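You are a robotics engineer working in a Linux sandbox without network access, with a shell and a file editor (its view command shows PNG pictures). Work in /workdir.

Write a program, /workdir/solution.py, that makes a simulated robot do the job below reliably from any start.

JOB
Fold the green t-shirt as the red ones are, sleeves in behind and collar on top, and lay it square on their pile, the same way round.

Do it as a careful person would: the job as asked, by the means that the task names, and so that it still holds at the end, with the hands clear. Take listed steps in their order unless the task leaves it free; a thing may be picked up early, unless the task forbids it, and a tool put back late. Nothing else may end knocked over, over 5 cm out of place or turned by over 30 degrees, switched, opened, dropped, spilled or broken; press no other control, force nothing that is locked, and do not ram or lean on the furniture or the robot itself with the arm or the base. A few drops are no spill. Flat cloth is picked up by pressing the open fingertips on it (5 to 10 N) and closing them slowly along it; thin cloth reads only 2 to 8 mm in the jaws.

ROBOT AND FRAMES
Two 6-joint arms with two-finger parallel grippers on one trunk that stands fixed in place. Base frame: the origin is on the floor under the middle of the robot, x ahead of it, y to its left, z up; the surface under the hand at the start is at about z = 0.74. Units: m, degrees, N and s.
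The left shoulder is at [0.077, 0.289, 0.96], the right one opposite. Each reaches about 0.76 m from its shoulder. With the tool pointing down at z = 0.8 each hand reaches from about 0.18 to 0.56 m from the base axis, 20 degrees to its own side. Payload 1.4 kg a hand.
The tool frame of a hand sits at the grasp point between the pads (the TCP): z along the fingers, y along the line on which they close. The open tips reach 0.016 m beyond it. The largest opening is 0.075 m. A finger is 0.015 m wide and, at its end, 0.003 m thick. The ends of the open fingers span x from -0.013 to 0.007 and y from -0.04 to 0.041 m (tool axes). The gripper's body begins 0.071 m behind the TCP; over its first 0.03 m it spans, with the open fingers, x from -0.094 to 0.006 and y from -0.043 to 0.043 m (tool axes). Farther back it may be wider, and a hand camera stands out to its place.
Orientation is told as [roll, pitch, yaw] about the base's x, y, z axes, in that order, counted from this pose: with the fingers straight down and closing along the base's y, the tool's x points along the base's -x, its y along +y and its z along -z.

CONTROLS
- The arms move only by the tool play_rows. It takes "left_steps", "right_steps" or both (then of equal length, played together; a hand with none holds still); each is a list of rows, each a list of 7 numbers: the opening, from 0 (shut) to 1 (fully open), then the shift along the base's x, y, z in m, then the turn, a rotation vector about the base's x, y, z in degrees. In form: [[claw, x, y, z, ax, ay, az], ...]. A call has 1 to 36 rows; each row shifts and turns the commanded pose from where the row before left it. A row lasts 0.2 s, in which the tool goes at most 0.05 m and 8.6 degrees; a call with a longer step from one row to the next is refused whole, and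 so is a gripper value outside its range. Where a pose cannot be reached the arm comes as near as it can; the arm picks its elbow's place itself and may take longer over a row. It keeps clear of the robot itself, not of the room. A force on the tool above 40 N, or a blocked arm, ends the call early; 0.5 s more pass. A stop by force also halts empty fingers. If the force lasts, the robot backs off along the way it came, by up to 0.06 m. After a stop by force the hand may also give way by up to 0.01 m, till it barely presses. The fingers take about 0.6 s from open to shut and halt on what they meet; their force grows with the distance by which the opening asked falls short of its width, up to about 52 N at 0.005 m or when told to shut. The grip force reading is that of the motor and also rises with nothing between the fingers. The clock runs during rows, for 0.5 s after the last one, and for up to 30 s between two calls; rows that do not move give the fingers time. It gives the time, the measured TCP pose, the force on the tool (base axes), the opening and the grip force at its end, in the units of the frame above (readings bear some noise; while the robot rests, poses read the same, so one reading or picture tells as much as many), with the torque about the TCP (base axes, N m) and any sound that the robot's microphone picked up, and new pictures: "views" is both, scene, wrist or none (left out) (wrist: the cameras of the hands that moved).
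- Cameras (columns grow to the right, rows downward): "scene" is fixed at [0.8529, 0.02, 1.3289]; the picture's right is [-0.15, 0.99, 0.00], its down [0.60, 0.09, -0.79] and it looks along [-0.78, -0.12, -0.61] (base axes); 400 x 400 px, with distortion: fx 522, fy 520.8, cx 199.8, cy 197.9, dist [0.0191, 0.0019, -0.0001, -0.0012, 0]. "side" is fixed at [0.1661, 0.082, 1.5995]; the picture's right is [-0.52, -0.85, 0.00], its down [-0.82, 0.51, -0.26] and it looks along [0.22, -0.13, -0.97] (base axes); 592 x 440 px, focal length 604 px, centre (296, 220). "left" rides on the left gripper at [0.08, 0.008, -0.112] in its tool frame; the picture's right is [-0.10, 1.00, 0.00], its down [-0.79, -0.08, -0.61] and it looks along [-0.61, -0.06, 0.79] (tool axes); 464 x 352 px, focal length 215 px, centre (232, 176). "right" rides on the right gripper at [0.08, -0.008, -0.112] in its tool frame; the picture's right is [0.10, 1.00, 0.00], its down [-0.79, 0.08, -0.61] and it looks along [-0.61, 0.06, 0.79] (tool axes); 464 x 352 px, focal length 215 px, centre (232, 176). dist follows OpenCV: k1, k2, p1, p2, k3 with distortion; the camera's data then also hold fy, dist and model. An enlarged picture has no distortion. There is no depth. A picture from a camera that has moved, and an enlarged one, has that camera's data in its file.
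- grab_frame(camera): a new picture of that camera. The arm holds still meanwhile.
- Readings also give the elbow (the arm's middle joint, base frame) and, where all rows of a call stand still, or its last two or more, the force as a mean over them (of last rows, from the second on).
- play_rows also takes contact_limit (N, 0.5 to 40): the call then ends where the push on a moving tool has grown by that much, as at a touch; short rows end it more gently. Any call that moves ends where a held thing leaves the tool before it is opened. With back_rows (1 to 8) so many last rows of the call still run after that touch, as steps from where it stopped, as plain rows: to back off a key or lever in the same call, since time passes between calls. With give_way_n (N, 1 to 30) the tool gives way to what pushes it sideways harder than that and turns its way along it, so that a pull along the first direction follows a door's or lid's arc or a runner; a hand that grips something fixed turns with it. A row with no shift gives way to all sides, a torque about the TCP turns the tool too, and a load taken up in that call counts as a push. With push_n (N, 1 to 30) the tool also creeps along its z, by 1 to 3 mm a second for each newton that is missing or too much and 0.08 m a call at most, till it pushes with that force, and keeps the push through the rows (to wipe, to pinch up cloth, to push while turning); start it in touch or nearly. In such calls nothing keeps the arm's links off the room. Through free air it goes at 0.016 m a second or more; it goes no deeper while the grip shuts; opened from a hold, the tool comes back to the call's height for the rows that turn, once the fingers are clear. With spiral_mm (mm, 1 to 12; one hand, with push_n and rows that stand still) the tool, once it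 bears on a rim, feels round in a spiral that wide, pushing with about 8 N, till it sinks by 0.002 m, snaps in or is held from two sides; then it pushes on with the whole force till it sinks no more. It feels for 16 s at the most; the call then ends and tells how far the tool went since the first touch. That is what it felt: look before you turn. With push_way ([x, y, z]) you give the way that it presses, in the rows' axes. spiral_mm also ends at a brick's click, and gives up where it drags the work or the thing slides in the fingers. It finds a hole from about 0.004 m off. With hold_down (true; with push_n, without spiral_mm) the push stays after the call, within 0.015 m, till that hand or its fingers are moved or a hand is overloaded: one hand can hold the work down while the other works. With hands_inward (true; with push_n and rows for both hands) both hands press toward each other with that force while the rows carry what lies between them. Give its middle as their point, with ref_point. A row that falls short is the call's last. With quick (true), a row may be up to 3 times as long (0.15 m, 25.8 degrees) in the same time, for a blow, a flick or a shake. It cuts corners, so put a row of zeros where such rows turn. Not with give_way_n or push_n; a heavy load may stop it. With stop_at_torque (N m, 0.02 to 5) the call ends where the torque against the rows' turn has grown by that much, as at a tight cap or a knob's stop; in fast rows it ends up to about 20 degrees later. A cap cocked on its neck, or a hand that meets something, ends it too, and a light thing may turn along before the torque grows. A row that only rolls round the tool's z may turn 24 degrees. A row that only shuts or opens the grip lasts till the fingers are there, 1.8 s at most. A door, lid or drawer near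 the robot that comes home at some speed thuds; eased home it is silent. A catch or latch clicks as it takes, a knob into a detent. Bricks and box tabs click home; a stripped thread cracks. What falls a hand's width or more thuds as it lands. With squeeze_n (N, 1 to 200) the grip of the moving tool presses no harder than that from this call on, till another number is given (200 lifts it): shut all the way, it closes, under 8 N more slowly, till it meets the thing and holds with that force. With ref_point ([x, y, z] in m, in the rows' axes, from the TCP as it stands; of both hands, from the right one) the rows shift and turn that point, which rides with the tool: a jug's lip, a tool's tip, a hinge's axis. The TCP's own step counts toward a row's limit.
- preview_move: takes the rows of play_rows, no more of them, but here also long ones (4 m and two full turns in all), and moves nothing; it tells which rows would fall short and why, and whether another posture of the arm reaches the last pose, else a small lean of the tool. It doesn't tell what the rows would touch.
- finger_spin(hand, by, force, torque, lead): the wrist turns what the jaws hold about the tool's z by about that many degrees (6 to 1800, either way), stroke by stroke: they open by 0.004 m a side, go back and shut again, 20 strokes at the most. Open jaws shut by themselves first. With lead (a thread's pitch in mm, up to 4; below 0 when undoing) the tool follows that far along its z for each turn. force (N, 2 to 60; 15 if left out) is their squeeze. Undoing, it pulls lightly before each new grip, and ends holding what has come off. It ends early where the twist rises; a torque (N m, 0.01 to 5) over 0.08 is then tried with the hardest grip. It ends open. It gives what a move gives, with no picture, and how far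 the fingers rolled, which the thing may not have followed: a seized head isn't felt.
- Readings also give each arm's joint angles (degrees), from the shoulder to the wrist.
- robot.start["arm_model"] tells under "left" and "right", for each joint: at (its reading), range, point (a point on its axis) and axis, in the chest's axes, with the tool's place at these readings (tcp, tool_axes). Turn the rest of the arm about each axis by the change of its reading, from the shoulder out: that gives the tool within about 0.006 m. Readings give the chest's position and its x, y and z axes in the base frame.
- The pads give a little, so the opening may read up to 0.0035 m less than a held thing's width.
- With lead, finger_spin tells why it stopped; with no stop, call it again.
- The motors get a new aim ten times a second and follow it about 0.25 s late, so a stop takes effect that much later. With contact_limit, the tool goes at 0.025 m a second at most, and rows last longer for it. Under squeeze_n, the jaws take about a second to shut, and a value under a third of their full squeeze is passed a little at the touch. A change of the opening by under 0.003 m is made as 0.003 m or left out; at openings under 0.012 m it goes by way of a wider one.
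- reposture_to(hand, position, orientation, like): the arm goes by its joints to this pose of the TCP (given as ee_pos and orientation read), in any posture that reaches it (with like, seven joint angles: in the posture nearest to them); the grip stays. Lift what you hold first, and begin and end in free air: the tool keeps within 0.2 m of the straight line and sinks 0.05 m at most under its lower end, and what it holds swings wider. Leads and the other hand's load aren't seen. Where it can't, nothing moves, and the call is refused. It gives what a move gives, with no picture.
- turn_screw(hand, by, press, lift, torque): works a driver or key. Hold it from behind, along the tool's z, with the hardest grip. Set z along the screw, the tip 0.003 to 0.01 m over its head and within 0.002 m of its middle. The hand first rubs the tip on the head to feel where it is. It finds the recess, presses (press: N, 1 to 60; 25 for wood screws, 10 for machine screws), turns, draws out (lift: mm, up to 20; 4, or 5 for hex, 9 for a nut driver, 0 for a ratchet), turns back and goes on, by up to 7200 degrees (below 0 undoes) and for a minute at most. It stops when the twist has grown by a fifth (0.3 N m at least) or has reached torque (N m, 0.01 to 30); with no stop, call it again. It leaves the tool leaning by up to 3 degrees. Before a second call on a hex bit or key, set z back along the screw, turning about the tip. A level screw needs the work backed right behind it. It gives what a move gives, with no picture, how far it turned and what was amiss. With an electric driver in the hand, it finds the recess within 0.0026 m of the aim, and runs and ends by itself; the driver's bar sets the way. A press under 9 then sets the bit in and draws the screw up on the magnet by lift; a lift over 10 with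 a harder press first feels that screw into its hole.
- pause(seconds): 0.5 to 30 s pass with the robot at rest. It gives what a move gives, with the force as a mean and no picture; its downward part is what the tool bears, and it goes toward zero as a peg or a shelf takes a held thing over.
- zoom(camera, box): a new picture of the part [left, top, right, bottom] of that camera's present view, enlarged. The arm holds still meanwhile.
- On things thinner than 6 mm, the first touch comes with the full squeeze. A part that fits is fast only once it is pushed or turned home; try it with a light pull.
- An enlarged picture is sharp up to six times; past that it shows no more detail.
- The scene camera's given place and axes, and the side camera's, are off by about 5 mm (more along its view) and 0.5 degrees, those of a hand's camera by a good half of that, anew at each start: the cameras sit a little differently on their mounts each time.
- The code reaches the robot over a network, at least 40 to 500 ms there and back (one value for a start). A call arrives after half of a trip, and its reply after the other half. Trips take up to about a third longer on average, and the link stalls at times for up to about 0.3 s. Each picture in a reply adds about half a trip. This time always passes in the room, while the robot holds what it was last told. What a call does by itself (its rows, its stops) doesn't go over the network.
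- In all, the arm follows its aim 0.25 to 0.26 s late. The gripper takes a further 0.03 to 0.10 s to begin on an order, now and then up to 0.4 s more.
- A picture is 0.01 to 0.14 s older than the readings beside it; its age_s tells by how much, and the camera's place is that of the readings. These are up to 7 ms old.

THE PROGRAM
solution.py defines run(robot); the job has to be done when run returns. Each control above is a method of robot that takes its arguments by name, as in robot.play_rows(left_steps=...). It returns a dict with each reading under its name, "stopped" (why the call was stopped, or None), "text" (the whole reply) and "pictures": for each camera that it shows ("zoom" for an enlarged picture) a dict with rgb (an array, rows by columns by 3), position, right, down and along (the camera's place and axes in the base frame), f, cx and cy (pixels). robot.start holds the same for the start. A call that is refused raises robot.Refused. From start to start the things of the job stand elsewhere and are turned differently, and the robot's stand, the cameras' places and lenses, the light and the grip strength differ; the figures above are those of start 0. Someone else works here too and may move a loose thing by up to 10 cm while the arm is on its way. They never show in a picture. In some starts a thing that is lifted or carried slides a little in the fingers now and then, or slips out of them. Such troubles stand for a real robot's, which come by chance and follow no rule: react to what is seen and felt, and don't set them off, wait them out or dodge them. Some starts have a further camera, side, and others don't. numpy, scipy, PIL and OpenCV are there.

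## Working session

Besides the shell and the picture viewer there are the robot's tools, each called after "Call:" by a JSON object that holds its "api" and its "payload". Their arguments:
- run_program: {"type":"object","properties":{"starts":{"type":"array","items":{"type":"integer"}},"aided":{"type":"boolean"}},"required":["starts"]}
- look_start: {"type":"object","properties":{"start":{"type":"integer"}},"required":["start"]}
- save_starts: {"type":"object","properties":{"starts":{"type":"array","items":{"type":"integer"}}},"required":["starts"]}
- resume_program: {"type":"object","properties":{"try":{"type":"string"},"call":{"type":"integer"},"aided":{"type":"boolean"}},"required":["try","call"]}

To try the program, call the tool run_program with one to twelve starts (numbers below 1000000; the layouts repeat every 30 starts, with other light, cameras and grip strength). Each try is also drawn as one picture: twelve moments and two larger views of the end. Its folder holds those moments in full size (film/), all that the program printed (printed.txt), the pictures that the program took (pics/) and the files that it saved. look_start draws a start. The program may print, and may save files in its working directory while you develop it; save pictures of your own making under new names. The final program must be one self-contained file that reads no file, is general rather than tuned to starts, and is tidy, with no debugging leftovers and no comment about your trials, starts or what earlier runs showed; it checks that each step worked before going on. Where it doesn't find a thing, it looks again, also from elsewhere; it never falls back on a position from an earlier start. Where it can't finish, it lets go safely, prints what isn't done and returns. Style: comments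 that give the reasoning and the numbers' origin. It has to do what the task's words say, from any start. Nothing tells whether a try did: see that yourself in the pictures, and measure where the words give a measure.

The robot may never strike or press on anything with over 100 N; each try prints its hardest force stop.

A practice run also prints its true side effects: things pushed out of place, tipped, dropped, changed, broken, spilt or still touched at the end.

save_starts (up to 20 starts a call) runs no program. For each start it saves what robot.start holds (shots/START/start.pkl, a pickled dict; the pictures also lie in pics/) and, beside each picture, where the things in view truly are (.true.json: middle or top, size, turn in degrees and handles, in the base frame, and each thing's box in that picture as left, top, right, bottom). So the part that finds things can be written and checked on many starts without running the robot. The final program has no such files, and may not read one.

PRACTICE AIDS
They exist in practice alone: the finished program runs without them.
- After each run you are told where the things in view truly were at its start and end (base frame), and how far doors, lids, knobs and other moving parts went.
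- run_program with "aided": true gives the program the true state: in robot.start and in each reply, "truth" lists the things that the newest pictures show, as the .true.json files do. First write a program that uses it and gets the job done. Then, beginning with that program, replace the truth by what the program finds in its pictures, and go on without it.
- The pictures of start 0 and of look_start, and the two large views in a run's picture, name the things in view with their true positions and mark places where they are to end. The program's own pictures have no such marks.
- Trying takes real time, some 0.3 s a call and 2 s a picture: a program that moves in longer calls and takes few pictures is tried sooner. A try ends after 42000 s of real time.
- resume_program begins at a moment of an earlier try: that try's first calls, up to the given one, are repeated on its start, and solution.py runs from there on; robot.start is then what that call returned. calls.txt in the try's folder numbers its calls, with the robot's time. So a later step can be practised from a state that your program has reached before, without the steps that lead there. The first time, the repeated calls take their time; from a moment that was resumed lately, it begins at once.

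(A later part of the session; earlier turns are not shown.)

```bash
cd /workdir; cat src/f_job.py
```

```text
# ---------------------------------------------------------------- the job

NEAREST = 0.27      # closer to the robot than this, a hand at the table would meet its platform
INSET = 0.021       # a corner is pinched this far inside its tip, where it is wider than the jaws
EDGE_OPENING = 0.55     # 41 mm: one finger lands beside the edge and pushes all its layers into the jaws
FOLD_LINE = 0.088   # the side folds lie this far from the middle
STRIP_WIDTH = 0.189 # between the two side folds, with the cloth that their rounded edges take up
ALONE = 0.022       # one hand alone folds a cone and not a line, and has to go this much farther
SLEEVE_ROOT = np.array([0.362, 0.155])      # just inside the shoulder's edge, in line with the side seam
FOLDED = np.array([0.229, 0.189])           # a folded red shirt, from its fold to its collar's tips and across
SIGNS = ((1, "+"), (-1, "-"))
FOLDED_AFTER = ("half", "across", "pile", "nudge")      # the steps after which the shirt is folded up
UNFOLDED = "isn't folded and on the pile"
CHEST = np.array([-0.035, -0.009])          # where its print shows, from its middle
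SEAT = np.array([0.006, -0.003])            # where its middle shows on the pile, whose Box lacks the collars' fine tips
HITCH = np.array([0.012, 0.02])             # the folded shirt is drawn this far inside a corner of its fold
SIDE_HITCH = np.array([0.065, 0.012])       # or of its open end, where the lower half stops 4 cm short
# Arcs for folding: the way gone and the height, as shares of the whole way. A side comes
# down early and is drawn flat; the collar's end stays up, or it would drag the rest along.
FLAP_ARC = [(0.07, 0.2), (0.2, 0.34), (0.38, 0.4), (0.58, 0.32), (0.76, 0.16), (0.9, 0.04), (1, 0)]
HALF_ARC = [((1 - math.cos(a)) / 2, 0.225 * math.sin(a)) for a in np.radians([30, 60, 90, 120, 150, 180])]


class Lay:
    """A way to lay the shirt down, as measured in top views: u runs from the held edge along the cloth, v to the left.
    The cloth hangs `drop` from hands that are `span` apart, the right one `lead` ahead, and comes to lie
    within the outline `cloth`. `needs` is what the next steps must get at: one of the hands, at one of the places,
    so far from its shoulder. `firm` says how bad it is if cloth hangs over the table's edge."""

    def __init__(self, drop, span, cloth, needs, lead=0, firm=1):
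        self.drop, self.span, self.cloth, self.needs, self.lead, self.firm = drop, span, cloth, needs, lead, firm

    def site(self, table, pile):
        """The best place and turn for this lay, and how far its needs fall short there. Each bound costs the square
        of what it is passed by; where all can be kept, the lay is straight ahead and close to the robot."""
        choices = np.meshgrid(np.arange(NEAREST, 0.4, 0.005), np.arange(-0.35, 0.35, 0.01), np.arange(-50, 51, 2))
        x, y, yaw = map(np.ravel, choices)
        along = np.c_[np.cos(np.radians(yaw)), np.sin(np.radians(yaw))]
        centre = np.c_[x + self.span / 2 * np.abs(along[:, 1]), y]

        def place(u, v):
            return centre + u * along + v * turned(along, 90)

        def over(length):
            return length.clip(0)**2

        def stretch(hand, point, most):
            return over(norm(point - SHOULDER[hand][:2]) - most) + over(NEAREST - point[:, 0])

        cloth = np.array([place(*p) for p in np.linspace(self.cloth, np.roll(self.cloth, 1, 0), 3, endpoint=False).reshape(-1, 2)])
        to_pile = -pile.depth(cloth).max(0)
        # When both pinch next, the left hand has to keep 17 cm beside the right arm, and both well inside the table's edge.
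        pinches = np.array([place(*places[0]) for _, places, _ in self.needs[:2]])
        left, right = pinches - SHOULDER["right"][:2]
        faults = over(0.17 - (left * turned(unit(right), 90)).sum(1)) + over(0.035 - table.depth(pinches).min(0))
        faults += over(0.03 - to_pile) + self.firm / 10 * over(-table.depth(cloth).min(0))
        faults += sum(np.min([stretch(hand, place(*p), most) for hand in hands for p in places], 0)
                      for hands, places, most in self.needs)
        run = sum(stretch(hand, place(self.drop, side * self.span / 2), 0.75) for hand, side in SIDE.items())
        k = (faults + 0.1 * run + 0.02 * over(0.105 - to_pile) + 1e-5 * (x + 3 * y**2 + (yaw / 30)**2)).argmin()
        return Box(centre[k], float(yaw[k]), (0, 0)), math.sqrt(faults[k])


# A hand pinches up to 0.66 m from its shoulder and lets go up to 0.75 m from it; 4 cm are kept to spare. Where
# the fingers must close one way, the place given is that of the wrist, 12 cm behind the tilted tips.
# The first lay may come down as a rope, which would slide off the table if it lay within 7 cm of the edge.
LAYS = {"spread": Lay(0.33, 0.48, [(-0.015, 0.25), (0.29, 0.1), (0.25, -0.26), (-0.015, -0.25), (-0.07, 0)],
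                      [(["left"], [(0.27, 0.08)], 0.62), (["right"], [(0.23, -0.18)], 0.62)], firm=10),
        "hem": Lay(0.42, 0.27, [(-0.03, 0.15), (0.335, 0.236), (0.43, 0), (0.335, -0.236), (-0.03, -0.15)],
                   [(["left"], [(-0.01, -0.14)], 0.62), (["right"], [(0.305, -0.21)], 0.62)]),
        "side": Lay(0.42, 0.33, [(0, 0.26), (0.3, 0.26), (0.44, -0.16), (0.17, -0.26), (0, -0.2), (-0.03, 0)],
                    [(["left"], [(0.155, 0.195)], 0.5), (["right"], [(0.3, -0.15)], 0.62)], lead=0.06),
        "over": Lay(0.33, 0.35, [(-0.025, 0.21), (0.1, 0.26), (0.24, 0.21), (0.33, -0.14), (0.1, -0.26), (-0.025, -0.21)],
                    [(HANDS, [(0.195, 0.185)], 0.62), (HANDS, [(0.315, -0.105)], 0.62),
                     (["left"], [(0.01, -0.09), (0.16, -0.09)], 0.55), (["right"], [(0.01, -0.32), (0.16, -0.32)], 0.55),
                     (["left"], [(0.01, 0.11)], 0.71), (["right"], [(0.01, 0.11)], 0.71)], firm=10)}


class Lane(Box):
    """The hands' way for a Lay whose held edge is to end at `centre`, with the cloth toward `yaw` from it."""

    def __init__(self, centre, yaw, lay):
        super().__init__(centre, yaw, (0, 0))
        self.lay, self.runs = lay, dict.fromkeys(HANDS, lay.drop + 0.06)

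    def line(self, gone, width):
        """The point midway between the hands, and how far their line is turned because one has a shorter run."""
        left, right = (min(self.runs[hand], (self.lay.drop + 0.06) * (1 - gone)) for hand in HANDS)
        return self.world([(left + right) / 2, 0]), math.degrees(math.atan2(right - left, width))

    def stations(self, points, span):
        """From the points up to the top, and from there down, for hands `span` apart."""
        start, across = (points["left"] + points["right"]) / 2, points["left"] - points["right"]
        lead, high = self.lay.lead, self.lay.drop + 0.035
        width = math.sqrt(max(span**2 - lead**2, 0.01))
        square = wrap(self.yaw + 90 - heading(across))
        peak, fan = self.line(0, width)
        up, down = {}, {}
        for hand, side in SIDE.items():
            def station(centre, fan, z, share, width, slope):
                (along, rise), turn = way(slope), (square + fan) * share
                ahead = -side * lead / 2 * share * at(-along * way(self.yaw), rise)
                return at(centre + side * width / 2 * way(heading(across) + turn), TABLE + z) + ahead, turn, UPRIGHT
            up[hand] = [(at(points[hand], TABLE + 0.06), 0, UPRIGHT),
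                        station(start + 0.25 * (peak - start), fan, 0.17, 0.4, min(norm(across), width), 90),
                        station(start + 0.65 * (peak - start), fan, 0.1 + 0.55 * high, 0.85, width - 0.03, 90),
                        station(peak, fan, high, 1, width + 0.015, 90)]
            down[hand] = [station(*self.line(gone, width), 0.009 + (high - 0.009) * left, 1, width + more, slope)
                          for gone, left, more, slope in ((0.05, 0.88, 0.012, 90), (0.25, 0.66, 0.012, 75), (0.5, 0.42, 0.012, 55),
                                                          (0.75, 0.2, 0.008, 35), (0.9, 0.06, 0.003, 15), (1, 0, -0.002, 0))]
        return up, down

    def shorten(self, rig, points, span):
        """Takes as much off each hand's run as its arm is too short for, with a centimetre to spare."""
        while min(self.runs.values()) > 0.2:
            short = {hand for wide in (span, span + 0.06) for hand, up in self.stations(points, wide)[0].items()
                     if rig.reach(hand, up[-1][0] + at(0.01 * way(self.yaw), 0), self.yaw) is None}
            if not short:
                break
            self.runs = {hand: min(run - 0.01 * (hand in short), self.runs[OTHER[hand]] + 0.11) for hand, run in self.runs.items()}


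class Flap:
    """A Grip on an edge that is to be folded over to `end`. On the way the hand turns by `turn`
    and its tips swing back by `lean`; with `stroke` it draws the cloth flat as it leaves."""

    def __init__(self, grip, end, turn=0, lean=0, stroke=False):
        self.grip, self.end, self.turn, self.lean, self.stroke = grip, end, turn, lean, stroke


def mirrored(edge, xy, along, slack, height):
    """Where a point beyond the far fold belongs once that is made; `edge` is the near fold. It is
    drawn taut `along` the fold, and left short by `slack` so as not to drag the shirt."""
    u, v = edge.local(xy)
    return at(edge.world([u + along, 2 * STRIP_WIDTH - v + slack]), TABLE + height)


def axle_for(hitch):
    """Cloth drawn by one point follows as a trailer does: there is a point beyond its
    middle that only ever moves toward the hitch. For a flat load their distances from
    the middle multiply to the square of the load's mean radius, here 78 mm."""
    middle = np.array([0.005, 0])      # the sleeves lie toward the collar
    return middle - unit(hitch - middle) * 0.078**2 / norm(hitch - middle)


def trailed(box, hitch, pull):
    """Where a Box comes to lie when its hitch is drawn straight on by `pull`."""
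    rod = hitch - axle_for(hitch)
    off = math.radians(wrap(box.yaw + heading(rod) - heading(pull)))
    yaw = box.yaw + math.degrees(2 * math.atan(math.tan(off / 2) * math.exp(-norm(pull) / norm(rod))) - off)
    return Box(box.world(hitch) + pull - turned(hitch, yaw), yaw, box.size)


class Job(Bench):
    def __init__(self, robot):
        super().__init__(robot)
        self.history = []       # the steps done so far
        self.undone = UNFOLDED  # what is still wrong with the shirt, or None
        self.unplanned = []     # the grips for which no way has been found since the last look
        self.fetches = 0        # how often the shirt has been drawn nearer since the last step

    def lay_out(self):
        """Chooses the ground for each lay."""
        self.look_round()
        self.sites = {}
        for name, lay in LAYS.items():
            self.sites[name], short = lay.site(self.table, self.pile)
            trace("site", name, self.sites[name].centre, self.sites[name].yaw, round(short, 3))
            if short > 0.06:
                raise Trouble("too little of the table is within both arms' reach")
        self.touch_table(HANDS)
        self.bare_pile = self.pile      # as it was last seen without the green shirt
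        self.history.append("start")

    def corner_grip(self, tip, yaw=None, stray=90, opening=OPENING):
        """A grip just inside a corner. After a miss the jaws go wider and close another way."""
        inward, _ = self.top.inward(tip)
        yaw = (heading(inward) if yaw is None else yaw) + (0, 45, -45, 90)[self.misses % 4]
        xy = tip + (INSET + 0.003 * min(self.misses, 2)) * inward
        if self.top.z > PILE_TOP:       # cloth that overhangs the pile has nothing to be pressed against
            xy = self.pile.world(np.clip(self.pile.local(xy), 0.012 - self.pile.size / 2, self.pile.size / 2 - 0.012))
        return Grip(xy, yaw, stray, self.ground(xy), min(0.65, opening + 0.1 * self.misses))

    def ground(self, xy):
        return PILE_TOP if self.pile.depth(xy) > -0.02 else TABLE

    def lay(self, spots, points, span, lane):
        """Lifts the held cloth, draws it taut and lays it toward the robot, so that the table drags it flat."""
        rig = self.rig
        up, down = lane.stations(points, span)
        self.carry(spots, up, 0.3)
        for _ in range(6):
            told, got = (norm(rig.tip("left", q["left"]) - rig.tip("right", q["right"]))
                         for q in (rig.aim, {hand: rig.posture(hand) for hand in HANDS}))
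            trace("stretch", round(told, 3), round(got, 3), [float(rig.width(h)) for h in HANDS])
            span += 0.03
            wider = {hand: way[-1:] for hand, way in lane.stations(points, span)[0].items()}
            # Taut cloth holds the soft arms back from their aim.
            if told - got > 0.02 or any(not rig.holds(hand) or self.route(spots[hand], wider[hand])[0] is None for hand in HANDS):
                break
            self.carry(spots, wider, 0.15)
        taut = lane.stations(points, got)[1]
        if all(q is not None for hand in HANDS for q in self.route(spots[hand], taut[hand])):
            down = taut
        self.carry(spots, down, 0.24)
        self.let_go(spots, down, -0.012 * way(lane.yaw))

    def lanes(self, name, points, span):
        """The Lane at the site of a lay, and one a little farther out."""
        site = self.sites[name]
        for more in (0, 0.025):
            lane = Lane(site.world([more, 0]), site.yaw, LAYS[name])
            lane.shorten(self.rig, points, span)
            trace("lane", lane.centre, lane.yaw, {h: round(r, 2) for h, r in lane.runs.items()})
            yield lane

    def pinch_and_lay(self, name, grips, span):
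        points = {hand: grip.xy for hand, grip in grips.items()}
        for lane in self.lanes(name, points, span):
            up, down = lane.stations(points, span)
            spots = self.plan(grips, {hand: up[hand] + down[hand] for hand in HANDS})
            if spots:
                self.pinch(spots)
                self.lay(spots, points, span, lane)
                return True
        trace("no plan", points)
        self.unplanned += [grips] * (name != "over")
        return False

    def drag(self, hand, grip, pull, turn=0):
        """Draws the cloth a little way over the table, if that hand can."""
        stations = {hand: [(at(grip.xy + gone * pull, TABLE + z), gone * turn, UPRIGHT)
                           for gone, z in ((0, 0.015), (0.2, 0.025), (0.8, 0.025), (1, 0.014))]}
        spots = self.plan({hand: grip}, stations)
        if spots:
            trace("drag", hand, grip.xy, pull, round(turn))
            self.pinch(spots)
            self.carry(spots, stations, 0.12)
            self.let_go(spots, stations, 0.015 * unit(pull))
        return bool(spots)

    def fetch(self, grips):
        """Where one of two grips is too far for its hand, the other hand draws it to 0.6 m from that shoulder."""
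        far = [hand for hand, grip in grips.items() if norm(grip.xy - SHOULDER[hand][:2]) > 0.635]
        if len(far) != 1:
            return False
< truncated lines 249-569 >
... and swings into line as a trailer of half the length would.
        rod, line = 0.088, heading(hitch - axle_for(hitch))
        # The hand trails its aim and the cloth stretches, so that the aim lies a little beyond the pile's place. A far pile
        # is reached through a tight bend, which leaves the shirt short of its turn and its middle 3 cm behind.
        beyond = (0.022, -0.027) if norm(self.pile.centre - SHOULDER["right"][:2]) > 0.65 else (-0.003, -0.01)
        # The longer the way, the farther the cloth swings round: by 3.5 degrees for 20 cm.
        yaw = self.pile.yaw + np.interp(norm(self.pile.centre - bundle.centre), [0.56, 0.76], [-2.5, 1])
        axle, first, last = hitch - rod * way(line), way(bundle.yaw + line), way(yaw + line)
        end = self.pile.world(SEAT + beyond + hitch) - rod * last
        a, b, t = bundle.world(axle), end - straight * last, np.linspace(0, 1, 80)[:, None]
        curves = []
        for ahead, behind in itertools.product((0.03, 0.06, 0.1, 0.15, 0.2, 0.3, 0.4), repeat=2):
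            p, q = a + ahead * first, b - behind * last
            track = (1 - t)**3 * a + 3 * t * (1 - t) * ((1 - t) * p + t * q) + t**3 * b
            facing = unit((1 - t)**2 * (p - a) + 2 * t * (1 - t) * (q - p) + t * t * (b - q))
            steer = math.degrees(math.atan(rod * (norm(np.diff(facing, axis=0)) / norm(np.diff(track, axis=0))).max()))
            places = np.vstack([track + rod * facing, end + rod * last])
            # A gentle curve is best, unless it leads more than 0.68 m from the shoulder, where the hand lies flat.
            curves.append((steer + 400 * max(0, norm(places - SHOULDER["right"][:2]).max() - 0.68), steer, places, facing))
        effort, steer, places, facing = min(curves, key=lambda curve: curve[0])
        # The arm ends at 0.76 m, and has to cut across what lies beyond.
        out = places - SHOULDER["right"][:2]
        places = places - unit(out) * (norm(out) - 0.75).clip(0)[:, None]
        turns = [wrap(heading(v) - heading(first)) for v in (*facing, last)]
        gone = np.r_[0, np.cumsum(norm(np.diff(places, axis=0)))]
        stops = np.linspace(0, gone[-1], max(4, math.ceil(gone[-1] / 0.03)) + 1)
        places = np.array([np.interp(stops, gone, x) for x in places.T]).T
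        return places, np.interp(stops, gone, turns), effort - 130 * straight, steer

    def hitch_grip(self, bundle, hitch, stray=15):
        """A grip across the fold, or toward the collar across the side. With one finger beyond the edge,
        both halves come into the jaws; held by its top alone, the shirt would shear."""
        xy = bundle.world(hitch - 0.003 * min(self.misses, 2) * unit(hitch))
        stray = max(stray, 15 + 15 * min(self.misses, 2))
        return Grip(xy, bundle.yaw + 90 * (hitch[0] < 0), stray, self.ground(xy) + 0.003, 0.6, strict=0.2)

    def onto_pile(self, bundle):
        """Tows the folded shirt by a corner of its fold over the table and up onto the pile.
        Hung from one hand it would fall into a tent, and the other hand doesn't reach that far."""
        hitch = HITCH - bundle.size / 2
        grip = self.hitch_grip(bundle, hitch)
        paths = [self.tow_path(bundle, hitch, straight) for straight in (0.2, 0.17, 0.14, 0.11, 0.08, 0.04)]
        for places, turns, effort, steer in sorted(paths, key=lambda path: path[2]):
            trace("tow", [round(path[2]) for path in paths], round(effort), round(steer), norm(places - SHOULDER["right"][:2]).max().round(2))
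            to_go = np.r_[np.cumsum(norm(np.diff(places, axis=0))[::-1])[::-1], 0]
            # Drawn low over the pile's edge, the cloth would take the pile along; the last stretch flattens it again.
            # Far out the hand lies so flat that it has to go higher too, for its camera's sake.
            heights = np.maximum.reduce([
                np.interp(to_go, [0, 0.03, 0.12, 0.2, 0.3, 0.4], [0.014, 0.02, 0.06, 0.06, 0.03, -0.017]) + PILE_TOP,
                np.interp(-self.pile.depth(places), [0.02, 0.12], [PILE_TOP + 0.042, TABLE]) * (to_go > 0.15),
                np.interp(norm(places - SHOULDER["right"][:2]), [0.63, 0.72], [TABLE, TABLE + 0.07])])
            heights[0] = grip.z + 0.012
            stations = {"right": [(at(xy, z), turn, UPRIGHT) for xy, z, turn in zip(places, heights, turns)]}
            spots = steer < 70 and self.plan({"right": grip}, stations)
            if spots:
                break
        else:
            trace("no plan", grip.xy)
            return False
        self.pinch(spots)
        self.carry(spots, stations, 0.12)
        snap(self.rig, "tow", ("side", "right"))
        self.let_go(spots, stations, 0.015 * way(self.pile.yaw + heading(hitch)))
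        return True

    def hand_across(self, bundle):
        """Tows the folded shirt with the left hand to where the right one can take it, 0.6 m from its shoulder."""
        hitch = HITCH - bundle.size / 2
        grip, line = self.hitch_grip(bundle, hitch), bundle.yaw + heading(hitch - axle_for(hitch))
        pulls = [SHOULDER["right"][:2] + 0.6 * way(yaw) - grip.xy for yaw in range(0, 70, 5)]
        pulls = [pull for pull in pulls if abs(wrap(heading(pull) - line)) < 45 and self.pile.depth(grip.xy + pull) < -0.06]
        for pull in sorted(pulls, key=lambda pull: self.tow_path(trailed(bundle, hitch, pull), hitch, 0.08)[2]):
            if self.drag("left", grip, pull, wrap(trailed(bundle, hitch, pull).yaw - bundle.yaw)):
                return True
        return False

    def askew(self, bundle):
        """How far each corner of the folded shirt is from the pile's corner, along and across."""
        return np.abs(self.pile.local(bundle.corners()) - Box(SEAT, 0, FOLDED).corners())

    def nudge(self, bundle):
        """Draws a corner a little way, if that sets the shirt squarer on the pile. Cloth can't be pushed, so the pull
        has to lead away from its middle. At the open end the layers may part, so that is the second choice."""
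        def misfit(box):
            return (self.askew(box)**4).mean()**0.25

        options = []
        for end, side in itertools.product((-1, 1), repeat=2):
            hitch = (bundle.size / 2 - (HITCH if end < 0 else SIDE_HITCH)) * [end, side]
            pulls = [pull for pull in area(Box((0, 0), 0, (0.09, 0.09)), 0.0041)
                     if pull @ way(bundle.yaw + heading(hitch)) > 0.2 * norm(pull)]
            costs = [misfit(trailed(bundle, hitch, pull)) + 0.02 * norm(pull) + 0.002 * (end > 0) for pull in pulls]
            options.append((min(costs), hitch, pulls[np.argmin(costs)]))
        for (cost, hitch, pull), stray in itertools.product(sorted(options, key=lambda option: option[0]), (15, 45)):
            if cost > misfit(bundle) - 0.002 or self.pile.depth(bundle.world(hitch)) < -0.005:
                continue
            grip, after = self.hitch_grip(bundle, hitch, stray), trailed(bundle, hitch, pull)
            # The cloth stretches by some 5 mm before it slides.
            whole, turn, high = pull + 0.005 * unit(pull), wrap(after.yaw - bundle.yaw), max(0.016, norm(pull) * 0.8)
            stations = {"right": [(at(grip.xy + gone * whole, PILE_TOP + z), gone * turn, UPRIGHT)
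                                  for gone, z in ((0, 0.008), (0.2, high), (0.7, high), (1, 0.013))]}
            spots = self.plan({"right": grip}, stations)
            if spots:
                trace("nudge", hitch, pull, "expect", self.pile.local(after.centre), round(wrap(after.yaw - self.pile.yaw), 1))
                self.pinch(spots)
                self.carry(spots, stations, 0.06)
                self.let_go(spots, stations, 0.01 * unit(pull))
                return True
        return False

    def fault(self, bundle):
        """What keeps the shirt on the pile from being neat, or None. The task allows 25 mm
        in size and place and 15 mm of sticking out; some of that is kept for errors of sight."""
        top = self.top
        chest = bundle.local(top.grid.xy[top.printed]).mean(0)
        # The collar's own edge would count as a crease, so its 6 cm are left out.
        creases = top.creases(Box(bundle.world([-0.03, 0]), bundle.yaw, bundle.size - [0.06, 0]))
        trace("lies", self.pile.local(bundle.centre), round(wrap(bundle.yaw - self.pile.yaw), 1), bundle.size, "askew", self.askew(bundle).max().round(3), "out", -bundle.depth(top.rim).min().round(3), "fill", (top.area / bundle.size.prod()).round(2), "chest", chest, "creases", round(creases * 1e4, 1))
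        checks = {"isn't of the pile's size": (np.abs(bundle.size - FOLDED) > 0.023).any(),
                  "isn't square on the pile": self.askew(bundle).max() > 0.023,
                  "sticks out": bundle.depth(top.rim).min() < -0.014 or top.area < 0.88 * bundle.size.prod(),
                  "has its collar out of place": (np.abs(chest - CHEST) > 0.025).any(),
                  "isn't smooth": creases > 0.0004}
        return next((text for text, found in checks.items() if found), None)

    def last(self):
        return self.history[-1]

    def site(self):
        """Where the last lay was made."""
        return self.sites[next((name for name in reversed(self.history) if name in LAYS), "spread")]

    def repeats(self, name):
        """How often in a row that step has been the last."""
        return len(list(itertools.takewhile(name.__eq__, reversed(self.history))))

    def attempt(self, name, step, *things):
        """Tries a step. It is noted unless it has left the shirt as it was: if it doesn't apply or misses the cloth."""
        done = True
        try:
            done = step(*things)
        except Miss:
            done = False
            self.misses += 1
            raise
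        finally:
            if done:
                self.history.append(name)
                self.misses = self.fetches = 0
        return done

    def survey(self):
        """Looks at the shirt where the last step has left it, and at the height of its edges there."""
        last = self.last()
        if last in ("pile", "nudge"):
            top = self.take_in(self.look_at_pile(), PILE_TOP + 0.013, tag="after_" + last)
            if top.area > 0.02 and self.pile.depth(top.rim.mean(0)) > 0:
                return top
        site = self.site()
        middle, size, z = {"start": (site.local(self.top.outline.mean(0)), (0.3, 0.3), 0.003),
                           "over": ((0.16, 0), (0.42, 0.5), 0.003),
                           "strip": ((0.1, 0), (0.3, 0.5), 0.007),
                           "half": ((0.1, 0.1), (0.3, 0.32), 0.015),
                           "across": ((0.14, -0.05), (0.34, 0.36), 0.015),
                           "pile": ((0.2, 0), (0.5, 0.52), 0.015)}.get(last, ((0.2, 0), (0.5, 0.52), 0.003))
        return self.look(area(Box(site.world(middle), site.yaw, size)), z=TABLE + z, tag="after_" + last)

    def advance(self, patient):
        """Looks at the shirt and does the next step; returns whether the job is over.
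        As long as it is `patient`, it begins again with a shirt that hasn't come out neat."""
        if not self.history:
            self.lay_out()
        last, before, top = self.last(), self.pile, self.survey()
        if not len(top.rim):
            raise Trouble("the shirt is nowhere to be seen")
        keen = self.misses < 4
        bundle = self.bundle() if last in FOLDED_AFTER else None
        if bundle and top.z > PILE_TOP:
            self.undone = self.fault(bundle)
            trace("fault", self.undone)
            amiss = self.askew(bundle).max() > 0.019
            # A pile that has come along with the shirt would only go on doing so.
            steady = last == "pile" or norm(self.pile.centre - before.centre) < 0.012
            if amiss and keen and steady and self.repeats("nudge") < 3 and self.attempt("nudge", self.nudge, bundle):
                return False
            if not (self.undone and patient):
                return True
        elif bundle and keen:
            self.look_at_pile()
            if self.attempt("pile", self.onto_pile, bundle):
                return False
            if self.repeats("across") < 2 and self.attempt("across", self.hand_across, bundle):
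                return False
        self.undone = UNFOLDED
        strip = self.outline_box(self.site().yaw - 90) if last == "strip" and keen else None
        if strip and self.repeats("strip") < 3 and self.attempt("strip", self.fold_hem_corner, strip):
            return False
        if strip and strip.size[0] > 0.395 and 0.16 < strip.size[1] < 0.212 and self.attempt("half", self.fold_in_half, strip):
            return False
        lie = find_lies(top)[0]
        trace("lie", round(lie.merit, 2), round(lie.yaw), round(top.area, 3))
        # Turned over neatly, the shirt shows 0.8 to 0.9 m of its flat rim. With much less, it is better laid out again.
        steps = [("strip", self.fold_far_side)] if last == "strip" or last == "over" and (lie.merit > 0.72 or not patient) else []
        steps += [("over", self.turn_over)]
        # A step that has been repeated without laying the shirt out gives way to the next.
        lays = [("side", self.lay_by_side)] * (self.repeats("side") < 3 + int(lie.merit > 0.8))
        lays += [("hem", self.lay_by_hem)] * (self.repeats("hem") < 2)
        sleeves = [("sleeves", self.lay_by_sleeves)] * (last == "spread")
        steps += sleeves + lays if lie.print_shows() > 0.001 else lays + sleeves
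        steps += [("side", lambda lie: self.lay_by_side(lie, guessing=True))] * (last in ("spread", "sleeves"))
        self.unplanned = []
        if keen and lie.merit > 0.35 and top.area > 0.05:
            if any(self.attempt(name, step, lie) for name, step in steps):
                return False
            self.fetches += 1
            if self.fetches < 3 and any(map(self.fetch, self.unplanned)):
                return False
        self.attempt("spread", self.spread, self.tips(lie))
        return False


def run(robot):
    """Folding takes eight steps if all goes well. Up to the 30th a poor result is
    begun again, which leaves 15 to bring the last attempt onto the pile."""
    job, troubles = Job(robot), []
    for step in range(45):
        if overdue(job): break  # DEV
        try:
            if job.advance(patient=step < 30):
                break
            troubles = []
        except Miss as miss:
            trace("MISS", miss)
            troubles = [miss]
            if job.misses == 9:
                break
        except (Trouble, robot.Refused, ValueError) as trouble:     # the last comes of fitting a shape to nothing
            trace("TROUBLE", trouble)
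            troubles.append(trouble)
            job.stand_back()
            if len(troubles) == 4:
                break
    trace("END", job.undone)
    if job.undone:
        job.stand_back()
        print(f"Not done: the green shirt {job.undone}.", *(f"In the end, {trouble}." for trouble in troubles[-1:]))
```

```bash
cd /workdir; sed -n 249,420p src/f_job.py
```

```text
        grip = grips[far[0]]
        # Cloth can't be pushed, so the pull has to lead away from the shirt's middle.
        outward = unit(grip.xy - self.top.grid.xy[self.top.shirt].mean(0))
        pulls = [SHOULDER[far[0]][:2] + 0.6 * way(yaw) - grip.xy for yaw in range(-90, 91, 2)]
        pulls = [pull for pull in pulls if norm(pull) < min(0.17, pull @ outward / 0.3)
                 and min(self.table.depth(grip.xy + pull), -self.pile.depth(grip.xy + pull)) > 0.05]
        return bool(pulls) and self.drag(OTHER[far[0]], grip, min(pulls, key=norm))

    def tips(self, lie):
        """Places to hang the shirt from, best first. A sleeve is best of all."""
        top, last = self.top, self.last()
        reach = norm(top.rim - top.grid.xy[top.shirt].mean(0))
        tips = top.rim[[k for k in np.argsort(-reach) if reach[k] >= np.roll(reach, 8 - k)[:17].max()]]
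        if last in FOLDED_AFTER and top.printed.any():
            # By its fold, where the print is, the shirt would stay folded.
            tips = tips[np.argsort(-norm(tips - top.grid.xy[top.printed].mean(0)))]
        elif last != "start":
            # The near tips were held last and would give the same lay again; the far ones hung lowest.
            tips = tips[np.argsort(-self.site().local(tips)[:, 0])]
        # Of the sleeves, the one on the right as seen from the front leads to the shirt's lying face up.
        sleeves = [lie.sleeve_tip(side) for side, sign in (SIGNS[::-1] if lie.print_shows() > 0.001 else SIGNS)
                   if lie.merit > 0.5 and lie.shows("sleeve" + sign, "shoulder" + sign) > 0.5]
        if last == "strip":
            sleeves = [top.rim.mean(0) + 0.1 * way(self.site().yaw - 90)]     # they lie on top, halfway to the collar
        tips = [tip for tip in sleeves if tip is not None] + list(tips)
        # Every second time that this hasn't led on to folding, the next tip has its turn.
        vain = list(itertools.takewhile("over".__ne__, reversed(self.history))).count("spread")
        return np.roll(tips, -(vain // 2 % 3 + self.misses // 2), axis=0)

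    def trail(self, tips):
        """Hangs the shirt from a tip and trails it out on the table, toward the right. Gives the trail's direction, and
        the right hand's Spot, as that keeps hold of the tip; the left hand serves where only it gets there, and lets go."""
        site = self.sites["spread"]
        far, *ends = site.world([[0.25, 0.11], *([u, -0.27] for u in (0.03, 0.06, 0.09, 0.12))])
        # What hangs lowest comes down near the high point, and has to stay within the left hand's reach.
        out = far - SHOULDER["left"][:2]
        far, *ends = np.array([far, *ends]) - unit(out) * max(0, norm(out) - 0.56)
        near = SHOULDER["right"][:2] + 0.62 * unit(far - SHOULDER["right"][:2])
        holding, laying = (0.42, 0.3, 0.21, 0.15, 0.1), (0.42, 0.3, 0.19, 0.09, 0.012)
        ways = [("right", far, ends[0], holding),
                ("left", far, next((p for p in ends if self.table.depth(p) > 0.04), ends[-1]), laying),
                ("right", near, ends[0], holding)]
        choices = [pair for some in (tips[:1], tips[1:3], tips[3:]) for pair in itertools.product(ways, some)]
        for (hand, high, end, heights), tip in choices:
            grip = self.corner_grip(tip)
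            up = [at(grip.xy, grip.z + 0.08), at((grip.xy + high) / 2, TABLE + 0.3), at(high, TABLE + 0.53)]
            down = [at(high + (end - high) * gone, TABLE + z) for gone, z in zip((0.1, 0.25, 0.5, 0.75, 1), heights)]
            # High up the tips have to point outward. They swing out early, so that the elbow needn't straighten and brake.
            up, down = ([(p, 0, np.interp(p[2] - TABLE, [0.12, 0.3, 0.53], [0, 48, 92]) * unit((p - SHOULDER[hand])[:2]))
                         for p in points] for points in (up, down))
            spots = self.plan({hand: grip}, {hand: up + down})
            if spots:
                break
        else:
            raise Trouble("the shirt lies out of reach")
        self.pinch(spots)
        self.carry(spots, {hand: up}, 0.19)
        self.carry(spots, {hand: down}, 0.27)
        if hand == "left":
            self.let_go(spots, {hand: down}, 0.012 * unit(end - high))
        return Box(end, heading(end - high), (0, 0)), {} if hand == "left" else spots

    def spread(self, tips):
        """Trails the shirt out by a tip, takes what hung lowest too and lays it down by both.
        Below a sleeve hangs the other sleeve or the opposite hem corner, and both lay the shirt open."""
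        trail, held = self.trail(tips)
        behind, length = (0.31, 0.38) if held else (0.23, 0.54)
        ground = Box(trail.world([-behind, 0]), trail.yaw, (length, 0.26))
        for self.misses in range(3):
            top = self.look(area(ground), ["left"] if held else HANDS, tag="trail", whole=not held)
            if held and not self.rig.holds("right") or not len(top.rim):
                raise Trouble("the shirt has slipped out")
            rim = trail.local(top.rim)
            low = top.rim[(norm(rim) * (rim[:, 0] < 0)).argmax()]
            grips = {"left": self.corner_grip(low)}
            if not held:
                grips["right"] = self.corner_grip(top.rim[norm(top.rim - low).argmax()])
            points = {"right": trail.centre} | {hand: grip.xy for hand, grip in grips.items()}
            span = min(0.42, norm(low - points["right"]))
            lane = next(self.lanes("spread", points, span))
            spots = self.plan(grips, {hand: lane.stations(points, span)[0][hand][:1] for hand in grips})
            if not spots:
                break
            try:
                self.pinch(spots)
            except Miss as miss:
                trace("MISS", miss)
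                continue
            self.lay(held | spots, points, span, lane)
            return True
        raise Trouble("the shirt's other end can't be taken")

    def lay_by_sleeves(self, lie):
        """Lays the shirt down again by both sleeves, if it has come down aslant with its collar away from the robot."""
        site, tips = self.sites["spread"], [lie.sleeve_tip(side) for side in (1, -1)]
        if any(tip is None for tip in tips) or norm(tips[0] - tips[1]) < 0.3 or abs(wrap(lie.yaw - site.yaw)) > 90:
            return False
        tips.sort(key=lambda tip: -site.local(tip)[1])
        return self.pinch_and_lay("spread", {hand: self.corner_grip(tip) for hand, tip in zip(HANDS, tips)}, 0.42)

    def lay_by_side(self, lie, guessing=False):
        """Lays the shirt across, with its collar to the right, by the hem corner and the sleeve of one side.
        The sleeve's tip may leave a pleat across the chest, and is far to reach; its root is the other choice.
        When `guessing`, a sharp tip beyond a plain hem and side counts as the sleeve, even if that is rolled up."""
        found = []
        for side, sign in SIGNS:
            place = SLEEVE_ROOT * [1, side]
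            fit = lie.near(place)
            # Where a lay has left a pleat across the chest, each end needs its own fit.
            upper = fit if self.last() in ("hem", "side") and fit.share > 0.52 else lie
            hem, tip = lie.hem_corner(side), upper.sleeve_tip(side)
            if hem is None or tip is None or lie.shows("side" + sign) < 0.2:
                continue
            # With the collar to the right, side 1 is the far one; brought near, it turns the shirt over.
            face_up = (lie.print_shows() > 0.001) != (side > 0)
            if self.last() == "side" and lie.merit > 0.8 and not face_up:
                continue
            if guessing:
                known = min(lie.shows("hem" + sign), lie.shows("side" + sign)) > 0.6 and self.top.inward(tip)[1] < 0.25
            else:
                known = upper.shows("sleeve" + sign) + upper.shows("shoulder" + sign, "neck" + sign) > 0.45
            if known and 0.21 < norm(hem - tip) < 0.42:
                bad = max(self.top.inward(hem)[1], self.top.inward(tip)[1]) - face_up
                found.append((bad, hem, self.corner_grip(tip), 0.325))
                if fit.share > 0.6:
                    root = Grip(fit.world(place), fit.yaw + 90 + 28 * side, 45, opening=EDGE_OPENING)
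                    found.append((bad + 0.3 * (-1)**self.repeats("side"), hem, root, 0.335))
        for bad, hem, grip, span in sorted(found, key=lambda option: option[0]):
            trace("side", round(bad, 2), hem, grip.xy, span)
            grips = {"left": self.corner_grip(hem, heading(grip.xy - hem), opening=EDGE_OPENING), "right": grip}
            if self.pinch_and_lay("side", grips, span):
                return True
        return False

    def lay_by_hem(self, lie):
        corners = [lie.hem_corner(side) for side in (1, -1)]
        if any(p is None for p in corners) or lie.shows("hem+", "hem-") + lie.shows("side+", "side-") < 0.7:
            return False
        # With side 1 in the left hand, the shirt comes down with the same face up.
        pairs = (corners, corners[::-1]) if lie.print_shows() > 0.001 else (corners[::-1], corners)
        along = heading(corners[0] - corners[1])
        choices = [{hand: self.corner_grip(corner, along, opening=EDGE_OPENING) for hand, corner in zip(HANDS, pair)}
                   for pair in pairs if pair[0][1] > pair[1][1] - 0.1]
        return any(self.pinch_and_lay("hem", grips, 0.27) for grips in choices)

    def turn_over(self, lie):
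        """Turns the face-up shirt over by one of its fold lines, so that the side beyond falls on its back."""
        places = {"left": np.array([0.016, FOLD_LINE + 0.022]), "right": np.array([0.382, FOLD_LINE + 0.005])}
        if abs(wrap(lie.yaw + 90 - self.sites["side"].yaw)) > 35 or lie.print_shows() < 0.001:
            return False
        fits = {hand: lie.near(place) for hand, place in places.items()}
        points = {hand: fits[hand].world(place) for hand, place in places.items()}
        span = norm(points["left"] - points["right"])
        trace("turn_over?", round(lie.print_shows(), 4), [round(float(f.share), 2) for f in fits.values()], round(span, 3), points)
        if min(fit.share for fit in fits.values()) < 0.78 or span < 0.27:
            return False
        # The hem is open. One finger goes down beside it, so that front and back are both pushed into
        # the jaws, where they read 3 mm or more; the front alone reads 2 mm.
        least = 0.0026 if self.misses < 2 else 0.001
        grips = {"left": Grip(points["left"], fits["left"].yaw + 90, 15, opening=EDGE_OPENING, least=least),
                 "right": Grip(points["right"], fits["right"].yaw, 90)}
        return self.pinch_and_lay("over", grips, 0.345)

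    def fold(self, flaps, arc):
        """Carries Flaps (hand -> Flap) over an arc and lets them go. The arc is given as
        pairs of the way gone and the height, both as shares of the whole way."""
        grips = {hand: flap.grip for hand, flap in flaps.items()}
        chords = {hand: flap.end[:2] - flap.grip.xy for hand, flap in flaps.items()}
        travel = unit(sum(chords.values()))

        def station(hand, start, gone, high):
            flap, chord = flaps[hand], chords[hand]
```

```bash
cd /workdir; sed -n 420,572p src/f_job.py
```

```text
            flap, chord = flaps[hand], chords[hand]
            z = TABLE + (flap.end[2] - TABLE) * min(1, 0.4 + 2 * gone) + norm(chord) * high
            lean = flap.grip.tilt * way(flap.grip.yaw) - travel * flap.lean * max(0, gone * 1.5 - 0.5)
            return at(start.xy + chord * gone, z), flap.turn * min(1, gone * 1.2), lean

        def arcs(starts):
            return {hand: [station(hand, starts[hand], gone, high) for gone, high in arc] for hand in flaps}

        spots = self.plan(grips, arcs(grips))
        if not spots:
            trace("no plan", {h: g.xy for h, g in grips.items()})
            return False
        self.pinch(spots)
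        stations = arcs(spots)
        if any(q is None for hand, spot in spots.items() for q in self.route(spot, stations[hand])):
            stations = arcs(grips)
        self.carry(spots, stations, 0.14)
        trace("folded", {h: (self.rig.tip(h), flaps[h].end, float(self.rig.width(h))) for h in spots})
        snap(self.rig, "fold", ("scene", "side") + tuple(spots))
        self.let_go(spots, stations, 0.03 * travel, [hand for hand, flap in flaps.items() if flap.stroke])
        return True

    def near_fold(self, lie):
        """The line of the first fold, as a Box with its origin at the hem; None if it isn't there or isn't straight."""
        rim = lie.local(self.top.rim)
        near = rim[(turned(self.top.normals, -lie.yaw)[:, 1] < -0.9) & (rim[:, 0] > 0.04) & (rim[:, 0] < 0.37) & (rim[:, 1] < 0)]
        if len(near) < 40 or abs(wrap(lie.yaw + 90 - self.site().yaw)) > 30:
            return None
        slope, offset = np.polyfit(*near.T, 1)
        rough = np.std(near[:, 1] - offset - slope * near[:, 0])
        trace("near fold", round(offset, 3), round(offset + 0.4 * slope, 3), "rough", round(rough, 4))
        if rough > 0.005 or max(abs(offset + FOLD_LINE), abs(offset + 0.4 * slope + FOLD_LINE)) > 0.03:
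            return None
        return Box(lie.world([0, offset]), lie.yaw + math.degrees(math.atan(slope)), (0, 0))

    def hem_flap(self, edge, corner, slack):
        """The far hem corner, taken by its side seam."""
        grip = Grip(corner.world([0.02, -0.016 - 0.003 * min(self.misses, 2)]), corner.yaw, 45, opening=EDGE_OPENING)
        return Flap(grip, mirrored(edge, grip.xy, -0.004, slack, 0.015), lean=40)

    def fold_far_side(self, lie):
        """Folds the far side and its sleeve onto the back, square to the near fold. Each is held by an edge, and
        the hand turns as that edge has to: the sleeve would otherwise go on pointing away, and end doubled back.
        Where only one arm reaches that far, it takes the sleeve and leaves the hem corner for the next step."""
        edge, tip = self.near_fold(lie), lie.sleeve_tip(1)
        if edge is None or tip is None:
            return False
        hem = self.hem_flap(edge, Box(lie.near(HEM_CORNER).world(HEM_CORNER), lie.yaw, (0, 0)), 0.005)
        sleeve, flaps = Box(tip, lie.near(SLEEVE_TIP).yaw, (0, 0)), []
        cuff, shoulder = unit(CUFF - SLEEVE_TIP), unit(SHOULDER_SEAM - SLEEVE_TIP)
        for slack, (along, inward) in itertools.product((0.018, 0.018 - ALONE), ((cuff, shoulder), (shoulder, cuff))):
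            xy, yaw = sleeve.world(0.018 * along + (0.013 + 0.003 * min(self.misses, 2)) * inward), sleeve.yaw + heading(along)
            flaps.append(Flap(Grip(xy, yaw, 30, opening=EDGE_OPENING, strict=0), mirrored(edge, xy, 0.004, slack, 0.025),
                              turn=2 * wrap(edge.yaw - yaw, 180), stroke=True))
        choices = [{"left": hem, "right": flap} for flap in flaps[:2]] + [{hand: flap} for flap in flaps[2:] for hand in HANDS]
        return any(self.fold(choice, FLAP_ARC) for choice in choices)

    def fold_hem_corner(self, strip):
        """Folds in the far hem corner, if that still stands out from the strip."""
        edge = self.near_fold(Box(strip.world([0, FOLD_LINE] - strip.size / 2), strip.yaw, (0, 0)))
        if edge is None:
            return False
        rim = edge.local(self.top.rim)
        corner = rim[(rim @ [-0.6, 1]).argmax()]
        trace("hem corner", corner)
        if corner[0] > 0.05 or corner[1] < STRIP_WIDTH + 0.02:
            return False
        flap = self.hem_flap(edge, Box(edge.world(corner), edge.yaw, (0, 0)), 0.005 - ALONE)
        return any(self.fold({hand: flap}, FLAP_ARC) for hand in HANDS)

    def outline_box(self, yaw):
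        """The rectangle that the folded shirt fills, turned about `yaw`; None if it has no four sides."""
        top = self.top
        off = wrap(np.degrees(np.arctan2(top.normals[:, 1], top.normals[:, 0])) - yaw, 90)
        box = Box(top.rim.mean(0), yaw + off[(np.abs(off[:, None] - off) < 8).sum(1).argmax()], (0, 0))
        for _ in range(4):
            rim, out = box.local(top.rim), turned(top.normals, -box.yaw)
            sides = [rim[out @ way(90 * k) > 0.9] for k in range(4)]
            if min(map(len, sides)) < 8:
                return None
            ahead, left, behind, right = (np.median(side[:, k % 2]) for k, side in enumerate(sides))
            # The turn that fits all four sides best.
            along, beside = np.vstack([turned(side - side.mean(0), -90 * k - 90) for k, side in enumerate(sides)]).T
            turn = math.degrees(along @ beside / (along @ along))
            box = Box(box.world([(ahead + behind) / 2, (left + right) / 2]), box.yaw + turn, (ahead - behind, left - right))
        trace("box", box.centre, round(box.yaw, 1), box.size, "out", round(-box.depth(top.rim).min(), 3), "in", round(box.depth(top.rim).max(), 3), "creases", round(top.creases(box) * 1e4, 1))
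        return box

    def fold_in_half(self, strip):
        """Folds the collar's end over to the hem by its two corners. They are only 15 cm
        apart, so each hand leans toward its own side and the two pass each other."""
        rim = strip.local(self.top.rim)
        end = rim[np.abs(rim[:, 0] - strip.size[0] / 2 + 0.05) < 0.02, 1]
        # After a miss the fingers go farther into the cloth, and the hands change corners.
        inset = 0.004 * min(self.misses, 2)
        apart = max(0.14, np.ptp(end) - 0.026 - 2 * inset)
        corners = [np.array([rim[np.abs(rim[:, 1] - v + 0.004 * np.sign(v)) < 0.006, 0].max(initial=0) - 0.011 - inset, v])
                   for v in (end.min() + end.max()) / 2 + np.array([apart, -apart]) / 2 * (-1)**self.misses]
        for short, pair, tilt in itertools.product((0.02, 0.04), (corners, corners[::-1]), (30, 36)):
            # The hands can't turn over with the cloth, which so runs on ahead of them in a bend. Stopping 2 cm short of the
            # hem then lets the collar's half cover it, as on the red shirts. Towing will shift that half to the far side.
            flaps = {hand: Flap(Grip(strip.world(corner), strip.yaw + 90 - 90 * SIDE[hand], 15, opening=0.45, tilt=tilt),
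                                at(strip.world(corner * [-1, 1] + [short, -0.012]), TABLE + 0.045))
                     for hand, corner in zip(HANDS, pair)}
            if self.fold(flaps, HALF_ARC):
                return True
        return False

    def bundle(self):
        """The shirt folded in half, as a Box from the fold to the collar's tips, whose yaw points to the collar;
        None if it isn't. Where it has been lost on the way, the print tells that yaw: it lies toward the fold."""
        top = self.top
        printed = top.grid.xy[top.printed]
        if len(printed) * top.grid.step**2 < 0.002:
            return None
        box = self.outline_box(self.pile.yaw if top.z > PILE_TOP else self.site().yaw + 90 if self.last() == "half" else
                               heading(top.grid.xy[top.shirt].mean(0) - printed.mean(0)))
        if box is None or not (0.16 < box.size[0] < 0.26 and 0.15 < box.size[1] < 0.23):
            return None
        # The outline lacks the last 5 mm of the collar's tips. On the table that end is still rolled
        # back from folding, and towing will draw it out to the length of the red shirts.
        seen = np.percentile(box.local(top.rim)[:, 0], 98) + box.size[0] / 2
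        tips = (seen + 0.005 if top.z > PILE_TOP else FOLDED[0]) - box.size[0]
        return Box(box.world([tips / 2, 0]), wrap(box.yaw), box.size + [tips, 0])

    def look_at_pile(self):
        """Finds the pile anew. Under the green shirt only a shift of it shows, as red beyond its edges.
        A small one is the upper shirt's alone, and then the green one belongs midway between the two."""
        views = self.views_of(area(Box(self.pile.centre, self.pile.yaw, self.pile.size + 0.08)), ["right"])
        grid = Grid(self.pile.centre, 0.28, 0.002)
        top = TopView(views, grid, PILE_FACE, 2.5)
        if (self.pile.depth(grid.xy[top.shirt]) > -0.02).mean() < 0.05 if top.area else True:
            self.pile = self.bare_pile = find_pile(views, grid, PILE_FACE) or self.pile
        else:
            bare = self.bare_pile
            red = bare.local(grid.xy[cv2.morphologyEx((top.red & ~top.shirt).astype(np.uint8), cv2.MORPH_OPEN, disc(2)) > 0])
            if len(red) > 200:
                low, high = np.percentile(red, [1, 99], axis=0)
                shift = (high - bare.size / 2 - 0.004).clip(0) + (low + bare.size / 2 + 0.004).clip(None, 0)
                shift -= np.clip(shift / 2, -0.01, 0.01)
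                if norm(shift) > norm(bare.local(self.pile.centre)):
                    self.pile = Box(bare.world(shift), bare.yaw, bare.size)
        trace("pile", vars(self.pile), views=views, outline=self.pile.corners(), z=PILE_FACE)
        self.rig.block = self.pile, PILE_TOP
        return views

    def tow_path(self, bundle, hitch, straight):
        """Places and turns of the hitch that bring the folded shirt square onto the pile, the last part
        `straight`; a figure for how hard that way is on the cloth and the arm; and its sharpest pull to the side."""
        # Over a long way cloth gives in its plane, and swings into line as a trailer of half the length would.
        rod, line = 0.088, heading(hitch - axle_for(hitch))
        # The hand trails its aim and the cloth stretches, so that the aim lies a little beyond the pile's place. A far pile
        # is reached through a tight bend, which leaves the shirt short of its turn and its middle 3 cm behind.
```

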